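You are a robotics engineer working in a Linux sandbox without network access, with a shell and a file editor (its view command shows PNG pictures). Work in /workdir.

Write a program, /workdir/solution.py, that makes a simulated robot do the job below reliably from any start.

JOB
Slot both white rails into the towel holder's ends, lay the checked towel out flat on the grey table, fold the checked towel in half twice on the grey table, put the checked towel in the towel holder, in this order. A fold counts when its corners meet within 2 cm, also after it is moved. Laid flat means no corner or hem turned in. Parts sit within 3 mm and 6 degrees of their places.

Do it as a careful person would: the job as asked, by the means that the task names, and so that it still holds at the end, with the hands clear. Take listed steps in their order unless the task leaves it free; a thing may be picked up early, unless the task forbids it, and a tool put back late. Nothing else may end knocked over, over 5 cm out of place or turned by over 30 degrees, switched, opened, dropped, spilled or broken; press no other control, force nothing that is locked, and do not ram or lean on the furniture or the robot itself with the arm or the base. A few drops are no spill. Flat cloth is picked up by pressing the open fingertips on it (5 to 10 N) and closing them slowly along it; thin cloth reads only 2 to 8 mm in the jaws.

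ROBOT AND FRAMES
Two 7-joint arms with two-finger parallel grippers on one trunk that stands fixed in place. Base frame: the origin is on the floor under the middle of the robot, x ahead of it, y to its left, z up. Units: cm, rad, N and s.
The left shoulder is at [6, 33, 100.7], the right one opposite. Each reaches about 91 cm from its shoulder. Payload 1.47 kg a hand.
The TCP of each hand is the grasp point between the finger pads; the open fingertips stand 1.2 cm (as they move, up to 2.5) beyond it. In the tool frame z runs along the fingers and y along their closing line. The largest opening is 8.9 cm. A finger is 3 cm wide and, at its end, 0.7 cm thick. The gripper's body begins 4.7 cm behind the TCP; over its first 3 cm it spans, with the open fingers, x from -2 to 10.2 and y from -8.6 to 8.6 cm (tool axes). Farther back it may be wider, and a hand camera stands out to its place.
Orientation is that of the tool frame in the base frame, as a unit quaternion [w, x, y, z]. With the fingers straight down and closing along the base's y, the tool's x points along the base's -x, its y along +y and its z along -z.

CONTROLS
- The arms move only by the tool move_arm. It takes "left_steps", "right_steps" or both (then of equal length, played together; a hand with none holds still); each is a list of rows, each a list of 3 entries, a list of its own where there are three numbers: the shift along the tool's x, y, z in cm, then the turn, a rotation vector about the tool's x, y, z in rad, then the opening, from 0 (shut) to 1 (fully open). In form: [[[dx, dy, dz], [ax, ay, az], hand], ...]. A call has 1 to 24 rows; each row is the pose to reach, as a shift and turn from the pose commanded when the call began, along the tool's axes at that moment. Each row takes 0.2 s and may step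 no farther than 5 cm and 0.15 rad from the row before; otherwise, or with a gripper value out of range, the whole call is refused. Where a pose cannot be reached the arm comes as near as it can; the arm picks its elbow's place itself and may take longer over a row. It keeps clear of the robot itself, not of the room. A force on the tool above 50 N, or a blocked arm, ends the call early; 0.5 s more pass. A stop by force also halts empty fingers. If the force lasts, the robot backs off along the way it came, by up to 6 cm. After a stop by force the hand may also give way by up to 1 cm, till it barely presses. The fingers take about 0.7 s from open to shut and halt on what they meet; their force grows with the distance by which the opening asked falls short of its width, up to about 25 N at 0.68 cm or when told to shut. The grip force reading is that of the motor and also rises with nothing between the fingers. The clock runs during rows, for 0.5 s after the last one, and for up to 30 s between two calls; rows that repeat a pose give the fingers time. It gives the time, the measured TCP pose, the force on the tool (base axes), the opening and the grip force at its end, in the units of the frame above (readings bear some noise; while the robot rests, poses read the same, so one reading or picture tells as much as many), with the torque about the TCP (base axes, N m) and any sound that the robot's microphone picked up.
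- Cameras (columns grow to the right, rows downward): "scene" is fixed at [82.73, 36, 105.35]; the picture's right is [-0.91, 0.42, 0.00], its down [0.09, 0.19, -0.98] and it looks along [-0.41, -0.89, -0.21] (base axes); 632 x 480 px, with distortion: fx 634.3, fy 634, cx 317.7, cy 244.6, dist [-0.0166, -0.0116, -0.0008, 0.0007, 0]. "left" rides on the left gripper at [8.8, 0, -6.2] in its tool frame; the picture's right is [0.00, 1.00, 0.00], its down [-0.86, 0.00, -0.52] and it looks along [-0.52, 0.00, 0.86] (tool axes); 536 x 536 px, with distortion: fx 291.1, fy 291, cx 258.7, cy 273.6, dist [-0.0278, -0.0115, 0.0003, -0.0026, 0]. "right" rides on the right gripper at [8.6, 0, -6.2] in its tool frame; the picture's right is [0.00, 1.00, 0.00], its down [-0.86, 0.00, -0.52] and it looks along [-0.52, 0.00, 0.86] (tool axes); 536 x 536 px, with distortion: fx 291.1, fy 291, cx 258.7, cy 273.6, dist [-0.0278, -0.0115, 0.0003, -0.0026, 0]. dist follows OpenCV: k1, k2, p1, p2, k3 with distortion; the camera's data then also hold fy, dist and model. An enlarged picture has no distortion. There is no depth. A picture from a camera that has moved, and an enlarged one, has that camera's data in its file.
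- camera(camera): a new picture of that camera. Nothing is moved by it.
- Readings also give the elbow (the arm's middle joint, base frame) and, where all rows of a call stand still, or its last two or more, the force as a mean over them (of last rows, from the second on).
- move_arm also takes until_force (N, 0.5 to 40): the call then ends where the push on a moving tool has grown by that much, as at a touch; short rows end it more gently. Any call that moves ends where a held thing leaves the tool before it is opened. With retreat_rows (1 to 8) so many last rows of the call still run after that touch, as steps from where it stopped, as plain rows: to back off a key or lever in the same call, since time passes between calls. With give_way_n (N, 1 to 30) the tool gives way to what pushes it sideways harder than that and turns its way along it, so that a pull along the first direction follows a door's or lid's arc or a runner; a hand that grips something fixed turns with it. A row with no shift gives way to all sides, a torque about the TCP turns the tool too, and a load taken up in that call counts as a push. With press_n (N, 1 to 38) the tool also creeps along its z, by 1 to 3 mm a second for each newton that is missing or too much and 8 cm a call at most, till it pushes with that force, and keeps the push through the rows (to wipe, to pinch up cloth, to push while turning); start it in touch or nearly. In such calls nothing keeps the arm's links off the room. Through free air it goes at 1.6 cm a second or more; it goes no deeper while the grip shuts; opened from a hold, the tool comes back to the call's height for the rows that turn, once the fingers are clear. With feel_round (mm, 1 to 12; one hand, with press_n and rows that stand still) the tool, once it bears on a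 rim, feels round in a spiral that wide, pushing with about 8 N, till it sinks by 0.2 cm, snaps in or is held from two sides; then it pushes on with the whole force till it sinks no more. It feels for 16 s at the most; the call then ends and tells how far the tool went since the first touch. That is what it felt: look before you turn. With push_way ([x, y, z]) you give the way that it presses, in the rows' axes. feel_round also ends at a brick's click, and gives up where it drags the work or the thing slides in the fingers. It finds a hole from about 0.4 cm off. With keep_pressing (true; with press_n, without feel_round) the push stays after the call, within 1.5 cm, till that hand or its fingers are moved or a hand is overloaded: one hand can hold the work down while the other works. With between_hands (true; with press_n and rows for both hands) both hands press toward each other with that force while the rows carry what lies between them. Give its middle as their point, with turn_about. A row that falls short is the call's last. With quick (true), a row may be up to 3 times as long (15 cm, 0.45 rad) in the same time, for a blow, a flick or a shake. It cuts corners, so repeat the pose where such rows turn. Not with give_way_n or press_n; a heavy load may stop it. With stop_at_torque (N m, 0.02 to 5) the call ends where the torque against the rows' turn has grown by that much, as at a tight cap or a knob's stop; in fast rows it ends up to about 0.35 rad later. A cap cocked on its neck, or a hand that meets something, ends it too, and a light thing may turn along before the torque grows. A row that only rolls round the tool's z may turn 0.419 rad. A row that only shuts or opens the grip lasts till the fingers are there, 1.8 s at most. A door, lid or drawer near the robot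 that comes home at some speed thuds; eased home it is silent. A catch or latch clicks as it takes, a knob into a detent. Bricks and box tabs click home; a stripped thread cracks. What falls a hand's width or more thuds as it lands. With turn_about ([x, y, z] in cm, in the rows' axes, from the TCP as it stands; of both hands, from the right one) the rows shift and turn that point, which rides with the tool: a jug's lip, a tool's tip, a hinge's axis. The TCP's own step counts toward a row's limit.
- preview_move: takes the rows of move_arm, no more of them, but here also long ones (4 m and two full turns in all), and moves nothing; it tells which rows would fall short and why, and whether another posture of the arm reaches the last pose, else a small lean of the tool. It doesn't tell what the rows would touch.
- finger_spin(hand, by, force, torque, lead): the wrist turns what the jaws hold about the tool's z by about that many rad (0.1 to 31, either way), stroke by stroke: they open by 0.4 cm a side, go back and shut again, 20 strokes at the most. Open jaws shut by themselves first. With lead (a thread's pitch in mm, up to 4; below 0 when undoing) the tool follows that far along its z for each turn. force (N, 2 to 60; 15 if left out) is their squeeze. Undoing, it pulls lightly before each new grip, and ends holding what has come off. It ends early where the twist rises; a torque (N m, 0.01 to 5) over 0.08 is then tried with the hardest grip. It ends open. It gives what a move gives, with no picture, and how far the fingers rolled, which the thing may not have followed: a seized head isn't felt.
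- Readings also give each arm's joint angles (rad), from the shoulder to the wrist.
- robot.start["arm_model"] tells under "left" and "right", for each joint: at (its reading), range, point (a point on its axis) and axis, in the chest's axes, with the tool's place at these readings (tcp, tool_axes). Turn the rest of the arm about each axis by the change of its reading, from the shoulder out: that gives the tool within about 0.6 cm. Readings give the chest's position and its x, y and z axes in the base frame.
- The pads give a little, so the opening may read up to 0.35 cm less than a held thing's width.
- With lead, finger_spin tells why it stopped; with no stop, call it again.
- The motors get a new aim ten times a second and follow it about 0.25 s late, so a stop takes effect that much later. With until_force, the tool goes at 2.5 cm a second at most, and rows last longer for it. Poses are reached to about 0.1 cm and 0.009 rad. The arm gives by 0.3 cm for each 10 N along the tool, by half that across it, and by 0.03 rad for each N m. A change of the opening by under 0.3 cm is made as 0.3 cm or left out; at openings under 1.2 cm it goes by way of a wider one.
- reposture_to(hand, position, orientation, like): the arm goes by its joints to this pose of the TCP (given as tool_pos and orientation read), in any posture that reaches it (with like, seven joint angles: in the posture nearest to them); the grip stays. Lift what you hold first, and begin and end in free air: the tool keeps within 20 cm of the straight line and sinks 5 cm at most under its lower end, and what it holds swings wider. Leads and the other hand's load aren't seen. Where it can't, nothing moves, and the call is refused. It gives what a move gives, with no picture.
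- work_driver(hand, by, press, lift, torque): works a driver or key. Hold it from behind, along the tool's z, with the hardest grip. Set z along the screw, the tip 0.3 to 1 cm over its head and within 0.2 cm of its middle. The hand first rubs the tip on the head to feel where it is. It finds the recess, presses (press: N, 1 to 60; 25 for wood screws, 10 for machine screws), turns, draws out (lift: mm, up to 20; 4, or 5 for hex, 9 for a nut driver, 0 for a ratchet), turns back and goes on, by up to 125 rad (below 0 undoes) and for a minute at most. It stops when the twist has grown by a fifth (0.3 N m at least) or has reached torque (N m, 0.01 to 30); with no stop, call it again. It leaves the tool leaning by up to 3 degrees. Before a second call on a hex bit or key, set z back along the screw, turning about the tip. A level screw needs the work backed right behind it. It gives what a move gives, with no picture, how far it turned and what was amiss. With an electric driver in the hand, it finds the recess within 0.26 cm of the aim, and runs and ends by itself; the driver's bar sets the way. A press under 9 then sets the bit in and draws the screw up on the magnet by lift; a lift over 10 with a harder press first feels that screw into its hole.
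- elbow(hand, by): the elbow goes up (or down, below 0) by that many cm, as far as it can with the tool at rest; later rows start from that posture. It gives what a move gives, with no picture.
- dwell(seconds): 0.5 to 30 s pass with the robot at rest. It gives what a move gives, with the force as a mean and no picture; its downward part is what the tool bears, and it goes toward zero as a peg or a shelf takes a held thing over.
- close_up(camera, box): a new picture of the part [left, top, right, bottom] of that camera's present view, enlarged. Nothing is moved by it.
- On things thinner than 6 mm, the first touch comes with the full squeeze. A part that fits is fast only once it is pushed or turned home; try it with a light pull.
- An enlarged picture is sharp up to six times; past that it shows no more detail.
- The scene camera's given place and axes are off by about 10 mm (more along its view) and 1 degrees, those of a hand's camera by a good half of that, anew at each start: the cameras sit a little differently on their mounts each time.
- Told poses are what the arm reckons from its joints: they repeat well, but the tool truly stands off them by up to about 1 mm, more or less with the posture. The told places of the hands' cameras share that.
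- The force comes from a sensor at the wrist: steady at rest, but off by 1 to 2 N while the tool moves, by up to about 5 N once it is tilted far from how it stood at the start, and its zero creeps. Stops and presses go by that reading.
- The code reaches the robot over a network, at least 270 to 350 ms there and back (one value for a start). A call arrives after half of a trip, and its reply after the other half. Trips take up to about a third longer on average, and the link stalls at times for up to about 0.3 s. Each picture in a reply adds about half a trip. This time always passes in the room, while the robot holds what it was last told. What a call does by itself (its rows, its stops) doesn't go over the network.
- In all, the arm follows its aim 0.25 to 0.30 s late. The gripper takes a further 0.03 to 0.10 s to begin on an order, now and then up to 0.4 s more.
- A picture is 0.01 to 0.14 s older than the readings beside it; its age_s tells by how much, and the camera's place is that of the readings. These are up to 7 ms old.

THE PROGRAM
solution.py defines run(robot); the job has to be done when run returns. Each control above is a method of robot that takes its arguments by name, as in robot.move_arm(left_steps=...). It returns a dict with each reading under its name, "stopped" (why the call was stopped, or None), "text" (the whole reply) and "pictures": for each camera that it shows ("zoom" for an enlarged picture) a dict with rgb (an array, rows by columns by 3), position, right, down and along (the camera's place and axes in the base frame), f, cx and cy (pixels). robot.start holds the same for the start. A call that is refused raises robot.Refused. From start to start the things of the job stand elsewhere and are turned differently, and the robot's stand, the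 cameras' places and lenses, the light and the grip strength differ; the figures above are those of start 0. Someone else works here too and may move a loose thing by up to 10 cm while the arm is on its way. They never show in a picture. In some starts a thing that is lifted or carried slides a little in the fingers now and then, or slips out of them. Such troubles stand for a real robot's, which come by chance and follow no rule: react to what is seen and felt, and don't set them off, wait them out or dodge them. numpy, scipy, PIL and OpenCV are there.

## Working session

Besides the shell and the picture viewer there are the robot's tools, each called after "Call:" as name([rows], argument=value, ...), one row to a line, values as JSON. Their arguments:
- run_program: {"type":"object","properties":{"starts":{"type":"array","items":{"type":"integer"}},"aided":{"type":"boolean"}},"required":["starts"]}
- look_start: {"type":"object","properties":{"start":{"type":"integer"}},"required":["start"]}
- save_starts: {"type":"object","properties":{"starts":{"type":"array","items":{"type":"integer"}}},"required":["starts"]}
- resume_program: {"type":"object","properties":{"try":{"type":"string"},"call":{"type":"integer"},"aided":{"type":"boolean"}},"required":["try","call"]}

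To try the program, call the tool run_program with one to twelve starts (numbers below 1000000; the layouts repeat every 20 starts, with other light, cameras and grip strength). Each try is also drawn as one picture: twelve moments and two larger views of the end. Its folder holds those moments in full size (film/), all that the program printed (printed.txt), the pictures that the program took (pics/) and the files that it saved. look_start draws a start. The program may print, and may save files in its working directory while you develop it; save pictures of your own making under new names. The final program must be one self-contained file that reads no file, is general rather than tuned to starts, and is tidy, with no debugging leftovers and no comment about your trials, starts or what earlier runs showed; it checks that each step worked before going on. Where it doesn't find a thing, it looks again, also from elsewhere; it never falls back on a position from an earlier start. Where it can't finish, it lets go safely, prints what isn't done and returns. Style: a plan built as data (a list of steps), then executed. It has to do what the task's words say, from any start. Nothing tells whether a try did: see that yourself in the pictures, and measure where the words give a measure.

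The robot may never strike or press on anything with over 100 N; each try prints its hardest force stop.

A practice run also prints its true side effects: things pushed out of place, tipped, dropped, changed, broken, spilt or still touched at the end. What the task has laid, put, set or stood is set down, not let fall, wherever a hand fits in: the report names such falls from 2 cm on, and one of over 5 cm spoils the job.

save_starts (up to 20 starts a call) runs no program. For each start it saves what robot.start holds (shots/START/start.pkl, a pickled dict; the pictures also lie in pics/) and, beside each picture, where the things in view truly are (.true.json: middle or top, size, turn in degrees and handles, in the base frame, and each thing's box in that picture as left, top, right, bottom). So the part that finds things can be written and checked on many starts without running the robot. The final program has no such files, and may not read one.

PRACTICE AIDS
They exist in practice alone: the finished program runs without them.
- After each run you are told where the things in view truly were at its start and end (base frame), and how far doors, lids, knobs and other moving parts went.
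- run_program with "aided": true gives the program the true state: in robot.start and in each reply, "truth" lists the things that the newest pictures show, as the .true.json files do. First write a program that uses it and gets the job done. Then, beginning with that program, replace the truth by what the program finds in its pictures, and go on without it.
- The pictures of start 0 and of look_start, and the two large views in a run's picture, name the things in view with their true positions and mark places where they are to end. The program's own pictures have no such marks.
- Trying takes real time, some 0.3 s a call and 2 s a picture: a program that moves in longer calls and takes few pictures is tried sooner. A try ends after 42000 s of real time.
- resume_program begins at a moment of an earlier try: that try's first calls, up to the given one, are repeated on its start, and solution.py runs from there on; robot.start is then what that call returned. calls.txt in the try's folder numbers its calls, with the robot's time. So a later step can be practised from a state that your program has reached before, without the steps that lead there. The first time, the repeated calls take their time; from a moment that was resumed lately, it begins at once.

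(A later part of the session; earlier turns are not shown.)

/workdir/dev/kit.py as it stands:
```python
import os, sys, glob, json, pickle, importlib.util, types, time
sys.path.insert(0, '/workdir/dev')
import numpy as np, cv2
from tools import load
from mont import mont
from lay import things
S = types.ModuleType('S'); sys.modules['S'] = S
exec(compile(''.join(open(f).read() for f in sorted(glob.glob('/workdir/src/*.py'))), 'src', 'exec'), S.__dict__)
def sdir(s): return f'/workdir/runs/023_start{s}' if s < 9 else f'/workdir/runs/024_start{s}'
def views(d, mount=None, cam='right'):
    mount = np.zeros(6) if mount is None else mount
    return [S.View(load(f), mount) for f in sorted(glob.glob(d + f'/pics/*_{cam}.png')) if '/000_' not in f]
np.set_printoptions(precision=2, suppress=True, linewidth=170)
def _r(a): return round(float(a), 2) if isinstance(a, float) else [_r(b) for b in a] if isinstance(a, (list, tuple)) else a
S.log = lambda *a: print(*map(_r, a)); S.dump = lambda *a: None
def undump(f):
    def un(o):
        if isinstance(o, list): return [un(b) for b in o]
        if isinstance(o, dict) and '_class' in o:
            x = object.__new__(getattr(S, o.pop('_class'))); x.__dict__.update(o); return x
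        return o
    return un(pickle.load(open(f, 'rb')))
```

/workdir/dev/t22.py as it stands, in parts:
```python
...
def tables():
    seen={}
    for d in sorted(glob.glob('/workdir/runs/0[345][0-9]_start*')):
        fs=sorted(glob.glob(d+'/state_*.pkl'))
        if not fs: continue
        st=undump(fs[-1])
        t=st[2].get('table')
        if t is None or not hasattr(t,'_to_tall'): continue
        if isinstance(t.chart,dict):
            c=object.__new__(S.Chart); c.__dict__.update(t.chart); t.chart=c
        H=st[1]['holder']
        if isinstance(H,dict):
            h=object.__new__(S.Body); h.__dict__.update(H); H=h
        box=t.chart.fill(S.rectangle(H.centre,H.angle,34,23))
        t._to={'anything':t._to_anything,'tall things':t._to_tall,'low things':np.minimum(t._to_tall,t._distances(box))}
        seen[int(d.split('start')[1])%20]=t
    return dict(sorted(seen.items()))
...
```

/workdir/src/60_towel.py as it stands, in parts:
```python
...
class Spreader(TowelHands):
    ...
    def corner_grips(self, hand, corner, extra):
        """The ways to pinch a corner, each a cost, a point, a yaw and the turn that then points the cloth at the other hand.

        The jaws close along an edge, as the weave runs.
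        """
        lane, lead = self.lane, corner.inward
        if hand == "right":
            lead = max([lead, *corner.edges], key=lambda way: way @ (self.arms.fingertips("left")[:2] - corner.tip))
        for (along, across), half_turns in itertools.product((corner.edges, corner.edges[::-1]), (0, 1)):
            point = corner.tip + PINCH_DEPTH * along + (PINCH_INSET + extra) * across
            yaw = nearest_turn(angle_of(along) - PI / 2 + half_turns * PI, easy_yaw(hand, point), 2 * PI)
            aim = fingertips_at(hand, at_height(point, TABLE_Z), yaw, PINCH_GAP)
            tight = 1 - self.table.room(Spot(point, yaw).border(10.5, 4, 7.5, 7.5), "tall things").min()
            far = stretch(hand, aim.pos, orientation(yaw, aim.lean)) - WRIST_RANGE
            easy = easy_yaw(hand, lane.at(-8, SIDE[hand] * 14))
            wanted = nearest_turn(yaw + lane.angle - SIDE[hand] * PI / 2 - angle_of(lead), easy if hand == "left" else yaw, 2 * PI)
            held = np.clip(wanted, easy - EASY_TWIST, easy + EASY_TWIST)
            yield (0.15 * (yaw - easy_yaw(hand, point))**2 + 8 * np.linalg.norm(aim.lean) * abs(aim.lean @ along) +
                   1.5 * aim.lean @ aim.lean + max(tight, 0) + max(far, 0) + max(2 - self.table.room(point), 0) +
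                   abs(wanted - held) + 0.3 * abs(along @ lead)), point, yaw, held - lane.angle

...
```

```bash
        return False

    def tips(self, hand, point, height):
        return {hand: fingertips_at(hand, at_height(point, TABLE_Z + height), self.lane.angle + self.turns[hand], 0.0)}

    def abreast(self, ahead, half, height, lean=0.0):
        """Both hands across the lane. They lean along it, and alike, as far as the reach of either needs."""
        spot, way = self.lane.moved(ahead), heading(self.lane.angle)
        needed = max(lean_to_reach(hand, at_height(spot.at(0, SIDE[hand] * half), TABLE_Z + height + 2.5), way=way) @ way
                     for hand in HANDS)
        return self.pair(spot, half, height, max(lean, min(needed, 0.8)))

    def distances(self, spot, half):
        """How far the hands would be from their shoulders, on either side of a spot."""
        return [np.linalg.norm(spot.at(0, SIDE[hand] * half) - SHOULDER[hand][:2]) for hand in HANDS]

    def nearest(self, ahead, half, least):
        """The place along the lane, no nearer than ahead, that keeps both hands so far from their shoulders."""
        while min(self.distances(self.lane.moved(ahead), half)) < least:
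            ahead += 1
        return ahead

    def fetch(self, cloth):
        """Brings a towel that has fallen in or by the holder back to the lane."""
        arms = self.arms
        points, depth = cloth.chart.points[cloth.mask], ndimage.distance_transform_edt(cloth.mask)[cloth.mask]
        to_rim = abs((abs(self.holder.to_local(at_height(points, TABLE_Z))[:, :2]) - HOLDER_SIZE[:2] / 2).max(1))
        point = points[np.argmax(np.minimum(depth * cloth.chart.cell, 4) + np.minimum(to_rim, 8))]
        self.pinch({"right": (point, closing_yaw("right", point, heading(self.holder.angle)))}, 6.0, until_force=5)
        self.turns["right"] = PI
        self.move({"right": arms.shifted("right", np.array([0, 0, 45]))}, self.tips("right", self.lane.at(-5, -5), 48), step=3)
        self.put_down()

    def heap_corners(self):
        """The corners of the towel as it lies. If it has been strung out, the end that hung lowest is a true one."""
        cloth = self.observe()
        if (abs(self.holder.to_local(at_height(cloth.centre, TABLE_Z))[:2]) < HOLDER_SIZE[:2] / 2 + 6).all():
            self.fetch(cloth)
            cloth = self.observe()
        self.arms.go({"right": PARKED["right"]})
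        corners, tail = cloth.corners(), cloth.tip_toward(-heading(self.lane.angle))
        return corners + [replace(tail, flaw=min(tail.flaw, 1.2) if self.strung_out else 9.0)]

    def take_corner(self):
        if not self.pinch_corner("left", self.heap_corners):
            raise Trouble("no corner of the towel can be pinched")
        self.strung_out = False

    def trail_out(self):
        """Hangs the towel from the left hand and lowers it so that its lowest corner brushes along the table.

        Gives a function that finds that corner.
        """
        middle, line = self.lane.at(-6), Spot(self.lane.at(-9, -3), self.lane.angle + 1.1).moved(26)
        self.arms.go({"right": PARKED["right"]})
        self.move({"left": self.arms.shifted("left", np.array([0, 0, 12]))}, self.tips("left", middle, CORNER_DROP + 5), step=3, rest=1)
        self.swing(left_of(outward("left", middle)), 12, 6)
        self.move(self.tips("left", line.at(-39), CORNER_DROP + 4), step=2.5, rest=3)
        self.move(self.tips("left", line.at(-37), CORNER_DROP), self.tips("left", line.at(-21), CORNER_DROP - 6),
                  self.tips("left", line.centre, 28), step=2.5)

        def tail():
            corner = self.glance(line.at(-28), 22).tip_toward(-heading(line.angle))
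            log("tail", corner.tip, corner.flaw, np.linalg.norm(corner.tip - line.centre))
            return [corner] if np.linalg.norm(corner.tip - line.centre) > (17 if corner.flaw < TRUE_CORNER else 20) else []

        return tail

    def tauten(self, spot):
        """Draws the hands apart till the cloth between them pulls; gives half of a span that is just short of that."""
        self.move({"right": self.arms.shifted("right", np.array([0, 0, 8]))}, self.pair(spot, 11.3, 32), step=3)
        self.move(self.pair(spot, 26, 32), step=0.5, until_force=4)
        span = np.linalg.norm(self.arms.fingertips("left") - self.arms.fingertips("right"))
        log("taut", span, self.arms.force("left"), self.arms.force("right"))
        truth('scene')
        return span / 2 - 0.5

    def lay_flaps(self, spot):
        """Lays what hangs between the hands on the table and frees the right hand.

        Gives a function that finds the corners which then lie open; the one nearer to the left hand ends its hem.
        """
        line = spot.moved(0, self.half - 24.5)
        path = [self.pair(line.moved(ahead), self.half, height) for ahead, height in ((9, 30), (7, 27), (-3, 22), (-14, 11))]
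        if self.half < 22:
            path[:2] = [self.pair(line.moved(ahead), self.half, height) for ahead, height in ((14, 35), (11, 30))]
        self.move(path[0], step=2, rest=3)
        self.move(*path[1:], step=2.5)
        self.move({**self.tips("left", spot.at(-13, 24), 10), **self.tips("right", spot.at(-15, -11), 2)}, step=2.5)
        self.release(["right"])

        def flaps():
            corners = self.glance(spot.at(4, 1), 30).corners()
            log("flaps", [(np.round(spot.locate(c.tip), 1), c.flaw) for c in corners[:5]])
            return [replace(corner, flaw=corner.flaw - 0.06 * spot.locate(corner.tip)[1]) for corner in corners
                    if corner.flaw < TRUE_CORNER + 0.4 and spot.locate(corner.tip)[0] > -5 and
                    np.linalg.norm(corner.tip - spot.at(-13, 24)) > 17]

        return flaps

    def take_hem(self):
        """The left hand keeps its corner, and the right tries the others till a hem is stretched between them."""
        spot, find_corners = self.lane.moved(self.nearest(-21, 11, CLOSEST_LOW) + 15), self.trail_out()
        for _ in range(6):
            if not self.pinch_corner("right", find_corners):
                find_corners = self.trail_out()
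                continue
            self.half = self.tauten(spot)
            if self.half < TOWEL_WIDTH / 2:
                return
            find_corners = self.lay_flaps(spot)
        raise Trouble("no hem of the towel comes to hand")

    def hang(self):
        """Lifts the towel clear by both hands and swings it out."""
        self.move(self.abreast(-8, self.half, HEM_DROP + 1), step=3, rest=1)
        self.swing(heading(self.lane.angle), 7, 6)

    def lay_back(self):
        """Lays the towel down toward the robot, so that its free hem lies open; the rest piles up at the lane's near end."""
        half, lane = self.half, self.lane
        self.hang()
        start = max(ahead for ahead in range(-20, 27) if max(self.distances(lane.moved(ahead), half)) < 73)
        run = min(start - 17 - self.nearest(-26, half, CLOSEST_LOW), 36)
        path = [(start - 3, 43.5), (start - 17, 38), (start - 17 - run, 38 - run), (start - 17 - run + min(36 - run, 6), 2)]
        self.move(self.abreast(start, half, HEM_DROP - 1), step=2.5, rest=3)
        truth('scene')
        self.move(*[self.abreast(ahead, half, height) for ahead, height in path], step=2.5)
        self.release(HANDS)
        self.where = lane.at(start - 15 - run / 2)

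    def drag(self, spot, half, by, lean):
        """Presses the shut fingertips on the cloth on either side of a spot, and slides it so far ahead."""
        arms = self.arms
        arms.go(self.pair(spot, half, 4, lean), rest=1)
        arms.go(self.pair(spot, half, 0.3, lean), step=1.2)
        start = {hand: (arms.pos(hand), arms.axes(hand)) for hand in HANDS}
        arms.play([{hand: (pos + at_height(ahead * heading(spot.angle), 0), axes, 0.0) for hand, (pos, axes) in start.items()}
                   for ahead in [0, 0, 0, *np.linspace(0, by, 12)]], press_n=5)
        log("dragged", [(hand, arms.fingertips(hand), arms.force(hand)) for hand in HANDS])
        self.withdraw(HANDS, 0.0)
        self.raise_hands(HANDS)

    def lean_for(self, spot, half, least):
        """The lean along the spot's direction with which both hands reach the table beside it."""
        way = heading(spot.angle)
        return max(least, *(lean_to_reach(hand, at_height(spot.at(0, SIDE[hand] * half), TABLE_Z + 2.5), way=way) @ way for hand in HANDS))

    def lay_away(self):
        """Lays the towel down away from the robot, brushes the held hem outward, and draws the towel straight by it."""
        half, lane = self.half, self.lane
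        start = self.nearest(-33, half, CLOSEST_HIGH)
        end = max(start + 48, 15)
        lean = self.lean_for(lane.moved(end + 8), half, 0.45)
        self.move(self.abreast(start, half, 45), step=2, rest=3)
        truth('scene')
        self.move(self.abreast(start + 2, half, 42), self.abreast(start + 14, half, 36.5), self.abreast(end, half, 3, lean), step=2.5)
        self.move(self.abreast(end - 2.5, half, 0.7, lean), step=1.0)
        truth('scene')
        self.withdraw(HANDS)
        truth('scene')
        self.drag(lane.moved(end - 0.7), half, 8.5, lean)
        self.where = lane.at(end - 15)

    def relay(self, cloth):
        """Takes the towel by its far hem and lays it out. A hem beyond the upright hands' reach is first drawn nearer."""
        hem = cloth.hem_toward(heading(self.lane.angle))
        if hem is None:
            raise Trouble("the towel's far hem does not lie open")
        insets = {hand: PINCH_INSET + 2.7 * (cloth.gap_to(hem.at(0, SIDE[hand] * TOWEL_WIDTH / 2)) > 1.0) for hand in HANDS}
        spot = hem.moved(-PINCH_DEPTH, (insets["right"] - insets["left"]) / 2)
        self.half, self.turns = (TOWEL_WIDTH - sum(insets.values())) / 2, dict(CAMERAS_INWARD)
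        beyond = max(self.distances(spot, self.half)) - UPRIGHT_REACH
        log("relay", hem.centre, hem.angle, insets, beyond)
        self.arms.go(self.pair(spot.moved(-5), self.half + 2, 20, gap=PINCH_GAP))
        if beyond > 0:
            self.drag(spot.moved(-6), self.half, -1.3 * beyond - 1, self.lean_for(spot.moved(-6), self.half, 0.2))
            return
        self.pinch({hand: (spot.at(0, SIDE[hand] * self.half), spot.angle + self.turns[hand]) for hand in HANDS}, PINCH_GAP)
        self.half -= 0.2
        self.move(self.pair(spot.moved(-5), self.half, 12), step=3)
        self.hang()
        self.lay_away()

    def is_flat(self, cloth):
        corners, stray = cloth.quadrangle()
        sides = np.linalg.norm(corners - np.roll(corners, -1, 0), axis=1)
        log("flat?", sides, stray, [cloth.gap_to(corner) for corner in corners], corners.ravel())
        return (stray < 1.0 and max(cloth.gap_to(corner) for corner in corners) < 0.75 and
                (abs(sides - [TOWEL_LENGTH + 0.3, TOWEL_WIDTH] * 2) < 1.2).all())

    def lay_flat(self):
        """Lays the towel down again and again, till it is seen to be flat."""
        for _ in range(7):
            cloth = self.observe()
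            truth()
            if self.is_flat(cloth):
                return
            with contextlib.suppress(Missed):
                self.relay(cloth)
        raise Trouble("the towel does not come to lie flat")

    def string_out(self, hand):
        """Lays the towel that hangs from this hand along the lane, so that its lowest end lies open."""
        start, middle = self.nearest(-27, 0, CLOSEST_LOW), self.lane.at(-6)
        end = max(ahead for ahead in range(-20, 21) if np.linalg.norm(self.lane.at(ahead) - SHOULDER[hand][:2]) < 82)
        self.move(self.tips(hand, middle, CORNER_DROP + 5), step=3, rest=1)
        self.swing(left_of(outward(hand, middle)), 12, 6)
        self.move(self.tips(hand, self.lane.at(start), CORNER_DROP + 4), step=2.5, rest=3)
        self.move(*[self.tips(hand, self.lane.at(ahead), height)
                    for ahead, height in ((start + 2, CORNER_DROP), (start + 18, CORNER_DROP - 7), (end, 2.5))], step=2.5)
        self.strung_out = True

    def put_down(self):
        """Frees the hands. If one still holds the towel, it first sets it down in the lane."""
        arms = self.arms
        keepers = [hand for hand in HANDS if hand in arms.holding and arms.width(hand) > 0.07][:1]
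        arms.holding = set(keepers)
        others = [hand for hand in HANDS if hand not in keepers]
        self.release(others)
        arms.go({hand: PARKED[hand] for hand in others})
        self.where, self.turns = self.lane.centre, dict.fromkeys(HANDS, PI)
        for hand in keepers:
            tips = arms.fingertips(hand)
            with contextlib.suppress(Slipped):
                if tips[2] < TABLE_Z + 15 and self.table.room(tips) > 0:
                    self.move({hand: arms.shifted(hand, np.array([0, 0, TABLE_Z + 2.5 - tips[2]]))}, step=2.5)
                else:
                    self.string_out(hand)
            self.release([hand])


E
cat > src/70_folds.py <<'E'
# ---------------------------------------------------------------- folding and stowing the towel

CREASE_GAP, CREASE_INSET = 4.8, 1.8
RIDGE_LIFT = 4.0
TWO_LAYERS, FOUR_LAYERS = 0.4, 0.44
SCOOP_DEPTH, SCOOP_OUTSIDE, SCOOP_TILT = 4.4, 1.5, 0.06
BRUSH = 11.0
TRY = {"edge": "closed", "aside": 0.0, "gap": 4.8, "stow_lean": 0.3}


@dataclass
class Fold:
    """How a fold is made: the hands pinch the crease at both ends, lift it and lay it down toward the robot.

    turn is the hands' yaw against the way ahead, lean how far they lie back at the end, and landing tells what the
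    place needs where the towel is laid.
    """
    turn: float
    lean: float
    landing: Needs


FIRST_FOLD = Fold(PI / 2, 0.6, Needs(
    (0.5, 1.1),
    (("anything", 3.5, (12, 17, 17, 17)), ("low things", 2, (20, 0, 18, 17)), ("tall things", 2, (24, 22, 25, 17))),
    ((SHOULDER["left"], (10, 0), 40, 67), (SHOULDER["right"], (-10, 0), 34, 67), (SHOULDER["right"], (-23, 15), 26, 99),
     (np.zeros(2), (-23, 15), 27, 99), (SHOULDER["left"], (23, 15), 40, 76), (SHOULDER["right"], (23, -15), 40, 76))))
SECOND_FOLD = Fold(3 * PI / 2, 0.75, Needs(
    (-0.35, 0.1),
    (("anything", 5, (9, 15, 14, 12)), ("low things", 2, (20, 0, 13, 13)), ("tall things", 2, (22, 9, 13, 21))),
    ((SHOULDER["left"], (20, 10), 40, 77), (SHOULDER["right"], (20, -10), 40, 77), (SHOULDER["left"], (-8, 10), 50, 99),
     (SHOULDER["right"], (-8, -10), 45, 99), (np.zeros(2), (-8, 0), 46, 99))))


class Folder(TowelHands):
    """Folds the flat towel twice and carries it to the holder."""

    def __init__(self, arms, spreader, work):
        super().__init__(arms)
        self.spreader, self.work = spreader, work
        self.landing = self.crease = self.half = self.flap = self.way = None

    def find_crease(self, fold):
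        """Finds the line that halves the towel's long sides; gives where the hands are to pinch it, along those sides."""
        corners = self.spreader.cloth.quadrangle()[0]
        ends, sides = (corners[[0, 2]] + corners[[1, 3]]) / 2, corners[[0, 3]] - corners[[1, 2]]
        self.crease = Spot(ends.mean(0), nearest_turn(angle_of(ends[1] - ends[0]) - PI / 2, 0))
        self.half = np.linalg.norm(ends[1] - ends[0]) / 2 - CREASE_INSET
        self.flap = np.linalg.norm(sides, axis=1).mean() / 2
        self.turns = dict.fromkeys(HANDS, fold.turn + nearest_turn(angle_of(sides.sum(0)) - self.crease.angle, 0))
        log("crease", self.crease.centre, math.degrees(self.crease.angle), "skew", 1000 * (self.turns["left"] - fold.turn))
        self.arms.go(self.pair(self.crease, self.half + 4, 21, gap=CREASE_GAP))
        return {hand: (self.crease.at(0, SIDE[hand] * self.half), self.crease.angle + self.turns[hand]) for hand in HANDS}

    def pinch_single(self):
        self.pinch(self.find_crease(FIRST_FOLD), CREASE_GAP)
        truth('scene')

    def pinch_double(self):
        """Raises a ridge in both layers from the edge where they are joined, and then pinches it at the hems."""
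        places = self.find_crease(SECOND_FOLD)
        self.pinch({"right": places["right"]}, CREASE_GAP)
        span = 2 * self.half - 3
        lifted = self.crease.at(0, span - math.sqrt(span**2 - RIDGE_LIFT**2) - self.half)
        self.move({"right": fingertips_at("right", at_height(lifted, TABLE_Z + 0.3 + RIDGE_LIFT), places["right"][1], 0.0)}, step=1.4)
        for wider in (0.0, 0.9, 2.0):
            with contextlib.suppress(Missed):
                self.pinch({"left": places["left"]}, TRY["gap"] + wider, TWO_LAYERS)
                truth('scene')
                return
            truth('scene')
        raise Trouble("the jaws do not catch the lower layer")

    def fold_path(self, landing, lean):
        """The legs that carry the hanging towel to a landing, and those that brush it down there and draw it straight."""
        crease, drop = self.crease, self.flap - 1.2
        end = landing.moved(-drop / 2)
        start = end.moved(drop + BRUSH + 1)
        way = [Spot(crease.centre + share * (start.centre - crease.centre), crease.angle + share * (start.angle - crease.angle))
               for share in np.linspace(0, 1, 5)]
        brush = ((drop + BRUSH, drop + 1.2, 0.0), (drop, drop - 3.5, lean / 2), (7, 3.5, lean), (4, 1.2, lean), (0, 0.8, lean))
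        return ([self.pair(spot, self.half, drop + 4) for spot in way],
                [self.pair(end.moved(ahead), self.half, height, leant) for ahead, height, leant in brush])

    def fold(self, fold):
        """Lifts the pinched crease and lays the towel down at the best place that the arms can follow it to."""
        landings = list(self.spreader.table.spots(*fold.landing))
        ways = [(landings[k], fold.lean - 0.15 * less) for k, less in
                sorted(itertools.product(range(len(landings)), range(4)), key=lambda way: way[0] + 3 * way[1])]
        self.landing, lean = next((way for way in ways if self.arms.can_go(*sum(self.fold_path(*way), []))), (landings[0], 0.3))
        log("landing", self.landing.centre, math.degrees(self.landing.angle), lean)
        carry, brush = self.fold_path(self.landing, lean)
        self.move(carry[0], step=2.5)
        truth('scene')
        self.move(*carry[1:], step=2, rest=3)
        truth('scene')
        self.move(*brush, step=2)
        truth('scene')
        self.leave(HANDS)
        self.spreader.where = self.landing.centre

    def leave(self, hands, gap=1.5):
        """Lets go of a folded edge, and takes the hands straight up from it."""
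        arms = self.arms
        self.withdraw(hands, gap)
        with contextlib.suppress(OutOfReach):
            arms.go({hand: fingertips_at(hand, at_height(arms.fingertips(hand), HOVER_Z + 8), arms.here(hand).yaw, gap) for hand in hands})

    def check(self, length, width, z):
        cloth = self.spreader.observe(36, z)
        corners, stray = cloth.quadrangle()
        sides = np.linalg.norm(corners - np.roll(corners, -1, 0), axis=1)
        box = cloth.chart.box_round(cloth.mask)
        log("folded", sides, stray, box[2:], corners.ravel())
        truth()
        if stray > 3 or box[2] > length + 4 or box[3] > width + 3:
            raise Trouble("the towel's corners do not meet")

    def closed_edge(self):
        """The place to grip the folded towel, on an edge where its layers are joined and facing inward, and its length from there."""
        corners = self.spreader.cloth.quadrangle()[0]
        if TRY["edge"] == "crease":
            ends = sorted((corners[[0, 2]] + corners[[1, 3]]) / 2, key=lambda end: self.landing.locate(end)[0])
        else:
            ends = sorted((corners[[1, 3]] + corners[[2, 0]]) / 2, key=lambda end: self.landing.locate(end)[1])
        return Spot(ends[0], angle_of(ends[1] - ends[0])).moved(0, TRY["aside"]), np.linalg.norm(ends[1] - ends[0])

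    def stow_path(self, turn, angle):
        """The legs that lift the folded towel, carry it past the holder, drape it over the rim and draw it in, pointing this way."""
        edge, length = self.closed_edge()
        drop, lean = length - SCOOP_DEPTH, TRY["stow_lean"]
        middle = Spot(self.work.holder.centre[:2], angle).moved(0, TRY["aside"])
        rim = middle.moved(10.7 if TRY["edge"] == "crease" else 14.9)
        end = middle.moved(SCOOP_DEPTH - length / 2 - 0.7)

        def at(spot, z, lean=0.0):
            return {"right": fingertips_at("right", at_height(spot.centre, z), spot.angle + turn, 0.0, lean * heading(spot.angle))}

        return ([at(edge.moved(SCOOP_DEPTH + 4), TABLE_Z + 9), at(edge.moved(length - 2), RIM_Z + drop + 4)],
                [at(rim.moved(6), RIM_Z + drop + 4)],
                [at(rim.moved(6), RIM_Z + drop - 3), at(rim.moved(-0.3 * drop), RIM_Z + 0.73 * drop),
                 at(rim.moved(-0.62 * drop), RIM_Z + 0.45 * drop, lean / 2), at(end.moved(4), FLOOR_Z + 3.5, lean),
                 at(end.moved(2), FLOOR_Z + 1.6, lean), at(end, FLOOR_Z + 1.0, lean)])

    def choose_stow(self):
        """The hand's yaw against the towel's length, and the way the towel is to point in the holder."""
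        edge, ways = self.closed_edge()[0], []
        along = self.work.holder.angle + (TRY["edge"] == "crease") * PI / 2
        for turn, angle in itertools.product((PI / 2, -PI / 2), (along, along + PI)):
            aims = [leg["right"] for part in self.stow_path(turn, angle) for leg in part]
            twist = max(abs(nearest_turn(aim.yaw - easy_yaw("right", aim.pos), 0, 2 * PI)) for aim in aims)
            spans = [np.linalg.norm((aim.pos - WRIST_BACK * orientation(aim.yaw, aim.lean)[:, 2] - SHOULDER["right"])[:2]) for aim in aims[2:]]
            tight = 1 - self.spreader.table.room(Spot(edge.centre, edge.angle + turn).border(10.5, 4, 9, 9), "tall things").min()
            ways.append((twist**2 + 20 * max(twist - 2.3, 0) + excess(np.array(spans), 32, 62).max()**2 / 30 + 3 * max(tight, 0), turn, angle))
        log("stow ways", ways)
        return min(ways)[1:]

    def scoop(self, turn):
        """Gathers all layers at the closed edge into the right hand: one finger pins them, the other comes from outside."""
        arms, gap, edge = self.arms, SCOOP_DEPTH + SCOOP_OUTSIDE, self.closed_edge()[0]
        inward, point = heading(edge.angle), edge.at(SCOOP_DEPTH - gap / 2)
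        for z, step in ((HOVER_Z, 4.5), (TABLE_Z + 0.5, 1.2)):
            arms.go({"right": fingertips_at("right", at_height(point, z), edge.angle + turn, gap, SCOOP_TILT * inward)}, step=step, rest=1)
        arms.play([{"right": (arms.pos("right"), arms.axes("right"), gap)}] * 4, press_n=PRESS)
        pos, axes = arms.pos("right"), arms.axes("right")
        arms.play([{"right": (pos + at_height(inward * (gap - max(now, 0.8)) / 2, tip_length(now) - tip_length(gap)), axes, now)}
                   for now in [*np.linspace(gap, 1.4, 11)[1:], 0.0]], press_n=PRESS)
        log("scoop", arms.fingertips("right"), arms.width("right"))
        truth('scene')
        if arms.width("right") < FOUR_LAYERS:
            self.leave(["right"], 2.5)
            raise Missed("the jaws did not catch all layers of the folded towel")
        arms.holding.add("right")

    def take_packet(self):
        self.way = self.choose_stow()
        self.scoop(self.way[0])

    def stow(self):
        lift, carry, drape = self.stow_path(*self.way)
        self.move(*lift, step=2)
        truth('scene')
        self.move(*carry, step=2.5, rest=3)
        truth('scene')
        self.move(*drape, step=2)
        truth('scene')
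        log("stow force", self.arms.force("right"))
        self.leave(["right"], 2.5)
        self.spreader.where = self.work.holder.centre[:2]


E
python3 - <<'E'
p='/workdir/src/90_plan.py'; s=open(p).read()
s=s.replace('''    arms.go(PARKED)


def make_plan''','''    with contextlib.suppress(OutOfReach):
        arms.go(PARKED)
    for hand in HANDS:
        x, y, z, w = Rotation.from_matrix(orientation(PARKED[hand].yaw)).as_quat()
        with contextlib.suppress(Trouble):
            arms.call("reposture_to", hand=hand, position=PARKED[hand].pos.tolist(), orientation=[w, x, y, z],
                      like=list(arms.robot.start[hand + "_joint angles"]))


def make_plan''')
s=s.replace('''"hang the towel by a corner"''','''"take the towel by a corner"''')
s=s.replace('''        Step(hang, spreader.hang_by_corner, put_down, hang, 8),
        Step("stretch its diagonal", spreader.stretch_diagonal, put_down, hang, 6),
        Step("lay it down by a hem", spreader.lay_roughly, put_down, hang, 6),
''','''        Step(hang, spreader.take_corner, put_down, hang, 8),
        Step("take it by a hem", spreader.take_hem, put_down, hang, 6),
        Step("lay it down by that hem", spreader.lay_back, put_down, hang, 6),
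''')
open(p,'w').write(s)
p='/workdir/dev/log.py'; s=open(p).read()
s=s.replace("'turn', 'way']","'turns', 'way']")
open(p,'w').write(s)
E
cat > dev/h9.py <<'E'
_begin = begin
def begin(step):
    if _ARMS[0].readings['t'] > CAP and ('a corner' in step.name or 'rail' in step.name): raise SystemError('time')
    _begin(step)
CAP = 450
def run(robot):
    k = layout(robot)
    TRY.update([dict(), dict(aside=-2.7), dict(edge='crease')][k % 3])
    log('VARIANT', k, TRY)
    arms = Arms(robot)
    plan = make_plan(arms)
    plan = [replace(s, tries=1) if 'fold' in s.name or 'new middle' in s.name or 'in the holder' in s.name else s for s in plan]
    try: print([s.name for s in execute(plan)])
    except SystemError: print('time cap')
E
bash dev/build.sh dev/which.py dev/h9.py; python3 dev/undef.py
cat > dev/t25.py <<'E'
from kit import *
# hem detection on earlier rough lays
ims=[]
from t11 import draw
for d in sorted(glob.glob('/workdir/runs/05[03]_start*')):
    for f in sorted(glob.glob(d+'/dump_*_cloth.pkl')):
        v,near=undump(f)
        try: c=S.Cloth(v,near)
        except Exception: continue
        if not c.whole or not 900<c.area<1480: continue
        L=[]; S.log=lambda *a: L.append(np.round(a[2:],2).tolist())
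        h=c.hem_toward(np.array([1.,0]))
        print(d[-3:],f[-12:-10],None if h is None else (h.centre,round(h.angle,2),[round(c.gap_to(h.at(0,s*16.6)),1) for s in (1,-1)]),L)
        if h is None or max(c.gap_to(h.at(0,s*16.6)) for s in (1,-1))>0.9:
            im=draw(c,27)[::-1,::-1].copy(); cv2.putText(im,d[-3:]+' '+f[-12:-10]+(' none' if h is None else ' HEM'),(4,22),0,.9,(0,0,255),2); ims.append(im)
mont(ims,'/workdir/tmp/m.png',8,200)
E
cd dev; python3 t25.py 2>&1 | cut -c1-170
```

```text
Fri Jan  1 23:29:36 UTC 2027
undefined set()
unused {'restore'}
unknown attrs set()
120 05 (array([ 65.18, -12.38]), -0.08, [np.float64(0.9), np.float64(0.2)]) [[0.32, 0.15, 26.85, 33.03]]
120 07 (array([81.56, -9.95]), -0.01, [np.float64(2.8), np.float64(0.2)]) [[0.91, 0.14, 27.0, 30.8]]
120 12 (array([59.53, -6.88]), 0.13, [np.float64(0.8), np.float64(0.1)]) [[0.39, 0.11, 26.7, 32.92]]
121 04 (array([ 62.25, -19.16]), -0.07, [np.float64(0.4), np.float64(0.7)]) [[0.42, 0.11, 26.85, 33.55]]
121 06 None [[0.96, 0.19, 27.15, 30.01]]
121 07 (array([ 58.11, -17.15]), -0.05, [np.float64(0.6), np.float64(0.3)]) [[0.25, 0.11, 26.4, 33.29]]
123 04 (array([ 63.03, -10.07]), -0.02, [np.float64(0.4), np.float64(0.3)]) [[0.27, 0.09, 26.55, 33.34]]
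125 04 (array([ 64.73, -11.97]), -0.15, [np.float64(0.5), np.float64(0.4)]) [[0.42, 0.14, 27.0, 33.17]]
130 04 (array([ 63.33, -18.56]), 0.0, [np.float64(0.4), np.float64(0.5)]) [[0.5, 0.1, 26.7, 33.36]]
131 04 (array([ 63.57, -22.06]), 0.03, [np.float64(0.3), np.float64(0.3)]) [[0.5, 0.15, 27.15, 33.53]]
134 13 (array([62.84,  4.24]), 0.1, [np.float64(3.6), np.float64(0.6)]) [[0.31, 0.16, 26.55, 31.88]]
137 04 (array([62.84, -9.66]), -0.04, [np.float64(0.6), np.float64(0.4)]) [[0.51, 0.15, 27.0, 33.31]]
139 05 (array([69.76, -2.82]), -0.1, [np.float64(0.8), np.float64(0.3)]) [[0.36, 0.14, 26.85, 33.47]]
139 15 (array([63.85, -1.48]), -0.12, [np.float64(0.6), np.float64(0.1)]) [[0.25, 0.06, 26.55, 33.17]]
141 10 (array([ 65.11, -16.86]), 0.01, [np.float64(0.7), np.float64(0.2)]) [[0.26, 0.12, 26.4, 33.32]]
142 11 (array([ 61.57, -12.62]), -0.17, [np.float64(2.4), np.float64(0.3)]) [[0.32, 0.12, 26.85, 33.34]]
142 12 (array([ 61.87, -11.26]), -0.14, [np.float64(3.2), np.float64(0.0)]) [[0.5, 0.12, 26.7, 31.96]]
142 14 (array([58.81, -9.99]), -0.11, [np.float64(0.6), np.float64(0.3)]) [[0.31, 0.11, 26.4, 33.35]]
143 06 (array([ 67.91, -10.29]), 0.03, [np.float64(3.2), np.float64(0.2)]) [[0.43, 0.15, 27.15, 33.64]]
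143 07 None []
144 07 (array([68.73, -1.32]), 0.13, [np.float64(1.9), np.float64(0.4)]) [[0.63, 0.12, 27.0, 33.69]]
146 06 (array([ 63.68, -12.3 ]), -0.28, [np.float64(0.7), np.float64(0.1)]) [[0.46, 0.13, 26.85, 33.09]]
147 06 (array([ 68.58, -12.14]), -0.01, [np.float64(0.6), np.float64(4.7)]) [[0.5, 0.27, 27.0, 30.6]]
147 14 (array([63.16, -8.1 ]), 0.09, [np.float64(0.1), np.float64(1.4)]) [[0.44, 0.24, 27.3, 32.91]]
147 18 (array([62.49, -9.27]), 0.03, [np.float64(0.3), np.float64(0.8)]) [[0.29, 0.06, 26.4, 34.02]]
147 20 (array([ 60.93, -12.14]), 0.0, [np.float64(0.1), np.float64(1.7)]) [[0.5, 0.13, 27.0, 32.23]]
148 10 (array([67.75, -0.21]), -0.34, [np.float64(0.5), np.float64(0.3)]) [[0.49, 0.13, 26.85, 33.32]]
148 12 (array([84.27,  0.33]), -0.2, [np.float64(1.7), np.float64(0.6)]) [[1.03, 0.2, 27.3, 32.15]]
148 14 None [[1.02, 0.26, 27.3, 29.3]]
148 15 (array([64.08,  7.3 ]), -0.17, [np.float64(0.6), np.float64(0.2)]) [[0.35, 0.07, 26.4, 33.02]]
152 06 (array([69.94,  1.35]), -0.02, [np.float64(0.9), np.float64(0.1)]) [[0.43, 0.13, 26.85, 32.76]]
152 08 (array([65.68,  2.03]), -0.05, [np.float64(0.7), np.float64(0.3)]) [[0.35, 0.13, 26.4, 33.05]]
152 10 (array([65.59,  0.58]), -0.04, [np.float64(2.3), np.float64(0.0)]) [[0.53, 0.27, 27.6, 33.57]]
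152 11 (array([64.82,  4.35]), 0.12, [np.float64(0.4), np.float64(0.4)]) [[0.36, 0.09, 26.4, 33.13]]
158 06 (array([67.43, -9.07]), -0.1, [np.float64(1.0), np.float64(0.1)]) [[0.32, 0.12, 26.85, 32.87]]
```

```bash
cd /workdir; sed -i 's/8 \* np.linalg.norm(aim.lean) \* abs(aim.lean @ along)/12 * abs(aim.lean @ along)/; s/TOWEL_WIDTH \/ 2)) > 1.0)/TOWEL_WIDTH \/ 2)) > 1.2)/' src/60_towel.py
python3 - <<'E'
p='dev/t22.py'; s=open(p).read()
s=s.replace("        if t is None or not hasattr(t,'_to_tall'): continue\n","        if t is not None and hasattr(t,'_to'): seen[int(d.split('start')[1])%20]=t; continue\n        if t is None or not hasattr(t,'_to_tall'): continue\n")
open(p,'w').write(s)
E
cd dev; python3 t22.py | sed 's/array//g' | cut -c1-150
```

```text
layout 0
spot [ 58.   -11.24] 0.0 9.46 [5.5, 3.0] [81. 75.]
spot [ 51.   -13.24] 24.0 0.93 [4.0, 2.5, 2.0] [69. 39. 30. 25. 64. 74.]
spot [ 56.   -10.24] 0.0 0.57 [11.0, 10.0, 2.0] [77. 71. 54. 44. 49.]
layout 1
spot [ 49.   -17.41] 0.0 1.61 [6.0, 2.69] [75. 65.]
spot [ 50.   -15.41] 24.0 2.12 [3.0, 2.55, 2.0] [69. 37. 28. 25. 64. 72.]
spot [ 57.   -14.41] 8.0 4.14 [11.05, 9.62, 2.0] [78. 73. 57. 45. 51.]
layout 2
spot [ 53.   -11.72] -8.0 18.61 [3.0, 2.5] [79. 67.]
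spot [48.   -9.72] 0.0 9.95 [3.04, 2.0, 2.5] [67. 40. 43. 26. 71. 66.]
spot [ 56.   -12.72] 0.0 1.57 [5.22, 4.0, 2.5] [79. 71. 55. 43. 50.]
layout 3
spot [ 51.   -10.57] 4.0 28.42 [1.58, 2.0] [73. 69.]
spot [51.   -8.57] 8.0 5.28 [3.0, 2.5, 2.92] [68. 42. 41. 26. 70. 71.]
spot [55.   -9.57] -8.0 2.11 [4.5, 6.52, 2.0] [79. 68. 53. 42. 48.]
layout 4
spot [52.  -3.9] 8.0 0.01 [7.5, 3.0] [70. 72.]
spot [49.  -6.9] 48.0 0.4 [9.96, 2.55, 12.09] [59. 41. 25. 26. 49. 77.]
spot [57.  -0.9] -8.0 0.0 [16.98, 17.1, 8.73] [77. 72. 50. 48. 49.]
layout 5
spot [ 58.   -10.42] -8.0 24.82 [3.5, 2.5] [83. 73.]
spot [50.   -7.42] 4.0 7.4 [4.0, 2.24, 2.55] [67. 42. 44. 27. 70. 69.]
spot [56.   -7.42] 0.0 0.16 [8.28, 8.56, 2.5] [76. 72. 52. 45. 49.]
layout 6
spot [59.   -8.94] -12.0 35.52 [3.04, 2.06] [85. 72.]
spot [48.   -5.94] 0.0 12.57 [3.0, 2.0, 3.0] [65. 42. 46. 27. 69. 66.]
spot [57.   -8.94] 0.0 0.79 [4.47, 4.0, 2.0] [78. 72. 54. 45. 50.]
layout 7
spot [ 58.   -10.93] 0.0 41.84 [0.5, 3.0] [81. 75.]
spot [54.   -6.93] 20.0 3.51 [3.5, 2.55, 1.5] [68. 45. 39. 27. 67. 77.]
spot [56.   -2.93] -8.0 0.0 [6.0, 12.18, 2.55] [77. 71. 50. 46. 48.]
layout 8
spot [61.   4.5] -12.0 56.32 [0.5, 1.8] [82. 77.]
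spot [52.  11.5] 12.0 17.12 [3.0, 2.5, 2.5] [59. 56. 58. 34. 65. 80.]
spot [59.   7.5] -12.0 0.2 [5.02, 6.02, 2.0] [77. 75. 49. 54. 52.]
layout 9
spot [52.   -8.09] -4.0 4.7 [5.02, 2.5] [75. 68.]
spot [51.   -7.09] 8.0 4.96 [4.47, 2.0, 4.12] [67. 43. 43. 27. 69. 71.]
spot [57.   -7.09] 0.0 0.15 [11.0, 9.0, 2.0] [77. 73. 52. 46. 50.]
layout 10
spot [ 53.  -17.4] 0.0 7.06 [5.5, 2.5] [79. 69.]
spot [ 50.  -10.4] 40.0 0.08 [6.5, 4.0, 2.24] [64. 40. 26. 27. 55. 76.]
spot [56.  -9.4] 0.0 0.38 [8.28, 12.35, 2.0] [77. 71. 53. 44. 49.]
layout 11
spot [ 58.   -21.58] 4.0 21.44 [4.5, 3.0] [84. 75.]
spot [ 51.   -15.58] 32.0 1.06 [3.5, 4.0, 1.8] [69. 38. 25. 28. 61. 74.]
spot [ 56.   -14.58] 4.0 2.91 [5.0, 13.2, 2.06] [78. 71. 56. 43. 50.]
layout 12
spot [56.    1.72] 0.0 10.65 [3.5, 3.0] [75. 76.]
spot [51.    2.72] 20.0 3.52 [4.61, 2.06, 3.61] [61. 48. 46. 26. 62. 78.]
spot [59.    1.72] -4.0 0.0 [6.0, 8.14, 5.83] [77. 76. 50. 51. 51.]
layout 13
spot [ 44.   -25.51] -4.0 57.98 [-0.5, 1.5] [77. 59.]
spot [ 46.   -22.51] 0.0 19.87 [2.5, 1.5, 2.5] [75. 32. 31. 24. 75. 63.]
spot [ 56.   -24.51] 8.0 16.08 [4.0, 2.0, 1.8] [82. 71. 63. 44. 54.]
layout 14
spot [56.   3.2] -8.0 2.8 [6.5, 3.64] [76. 73.]
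spot [48.   4.2] 20.0 5.72 [3.16, 2.0, 2.24] [57. 47. 46. 24. 59. 75.]
spot [57.  -0.8] -8.0 0.0 [5.7, 6.5, 9.19] [77. 72. 50. 48. 49.]
layout 15
spot [ 54.   -10.51] 0.0 1.51 [6.5, 3.0] [77. 71.]
spot [ 51.   -12.51] 36.0 0.0 [6.8, 3.16, 7.16] [66. 40. 26. 27. 58. 76.]
spot [56.   -4.51] -8.0 0.04 [8.86, 12.53, 2.24] [77. 70. 51. 45. 48.]
layout 17
spot [57.  -7.2] 0.0 6.05 [5.5, 2.5] [78. 74.]
spot [53.  -4.2] 16.0 2.19 [3.81, 2.5, 3.81] [66. 46. 42. 27. 67. 76.]
spot [56.  -8.2] 0.0 0.22 [7.5, 8.5, 2.5] [77. 72. 52. 45. 49.]
layout 18
spot [54.   -7.82] -4.0 3.5 [5.5, 3.0] [77. 70.]
spot [ 51.   -10.82] 36.0 0.04 [3.61, 2.06, 3.61] [65. 40. 27. 27. 58. 76.]
spot [55.   -3.82] -8.0 0.04 [10.59, 10.31, 2.0] [76. 69. 50. 45. 47.]
layout 19
spot [56.  -0.7] -8.0 8.7 [4.61, 2.5] [78. 72.]
spot [51.   2.3] 12.0 7.46 [3.81, 2.06, 3.81] [62. 48. 49. 28. 65. 75.]
spot [56.  -2.7] -8.0 0.0 [6.1, 6.18, 3.5] [77. 71. 50. 46. 48.]
```

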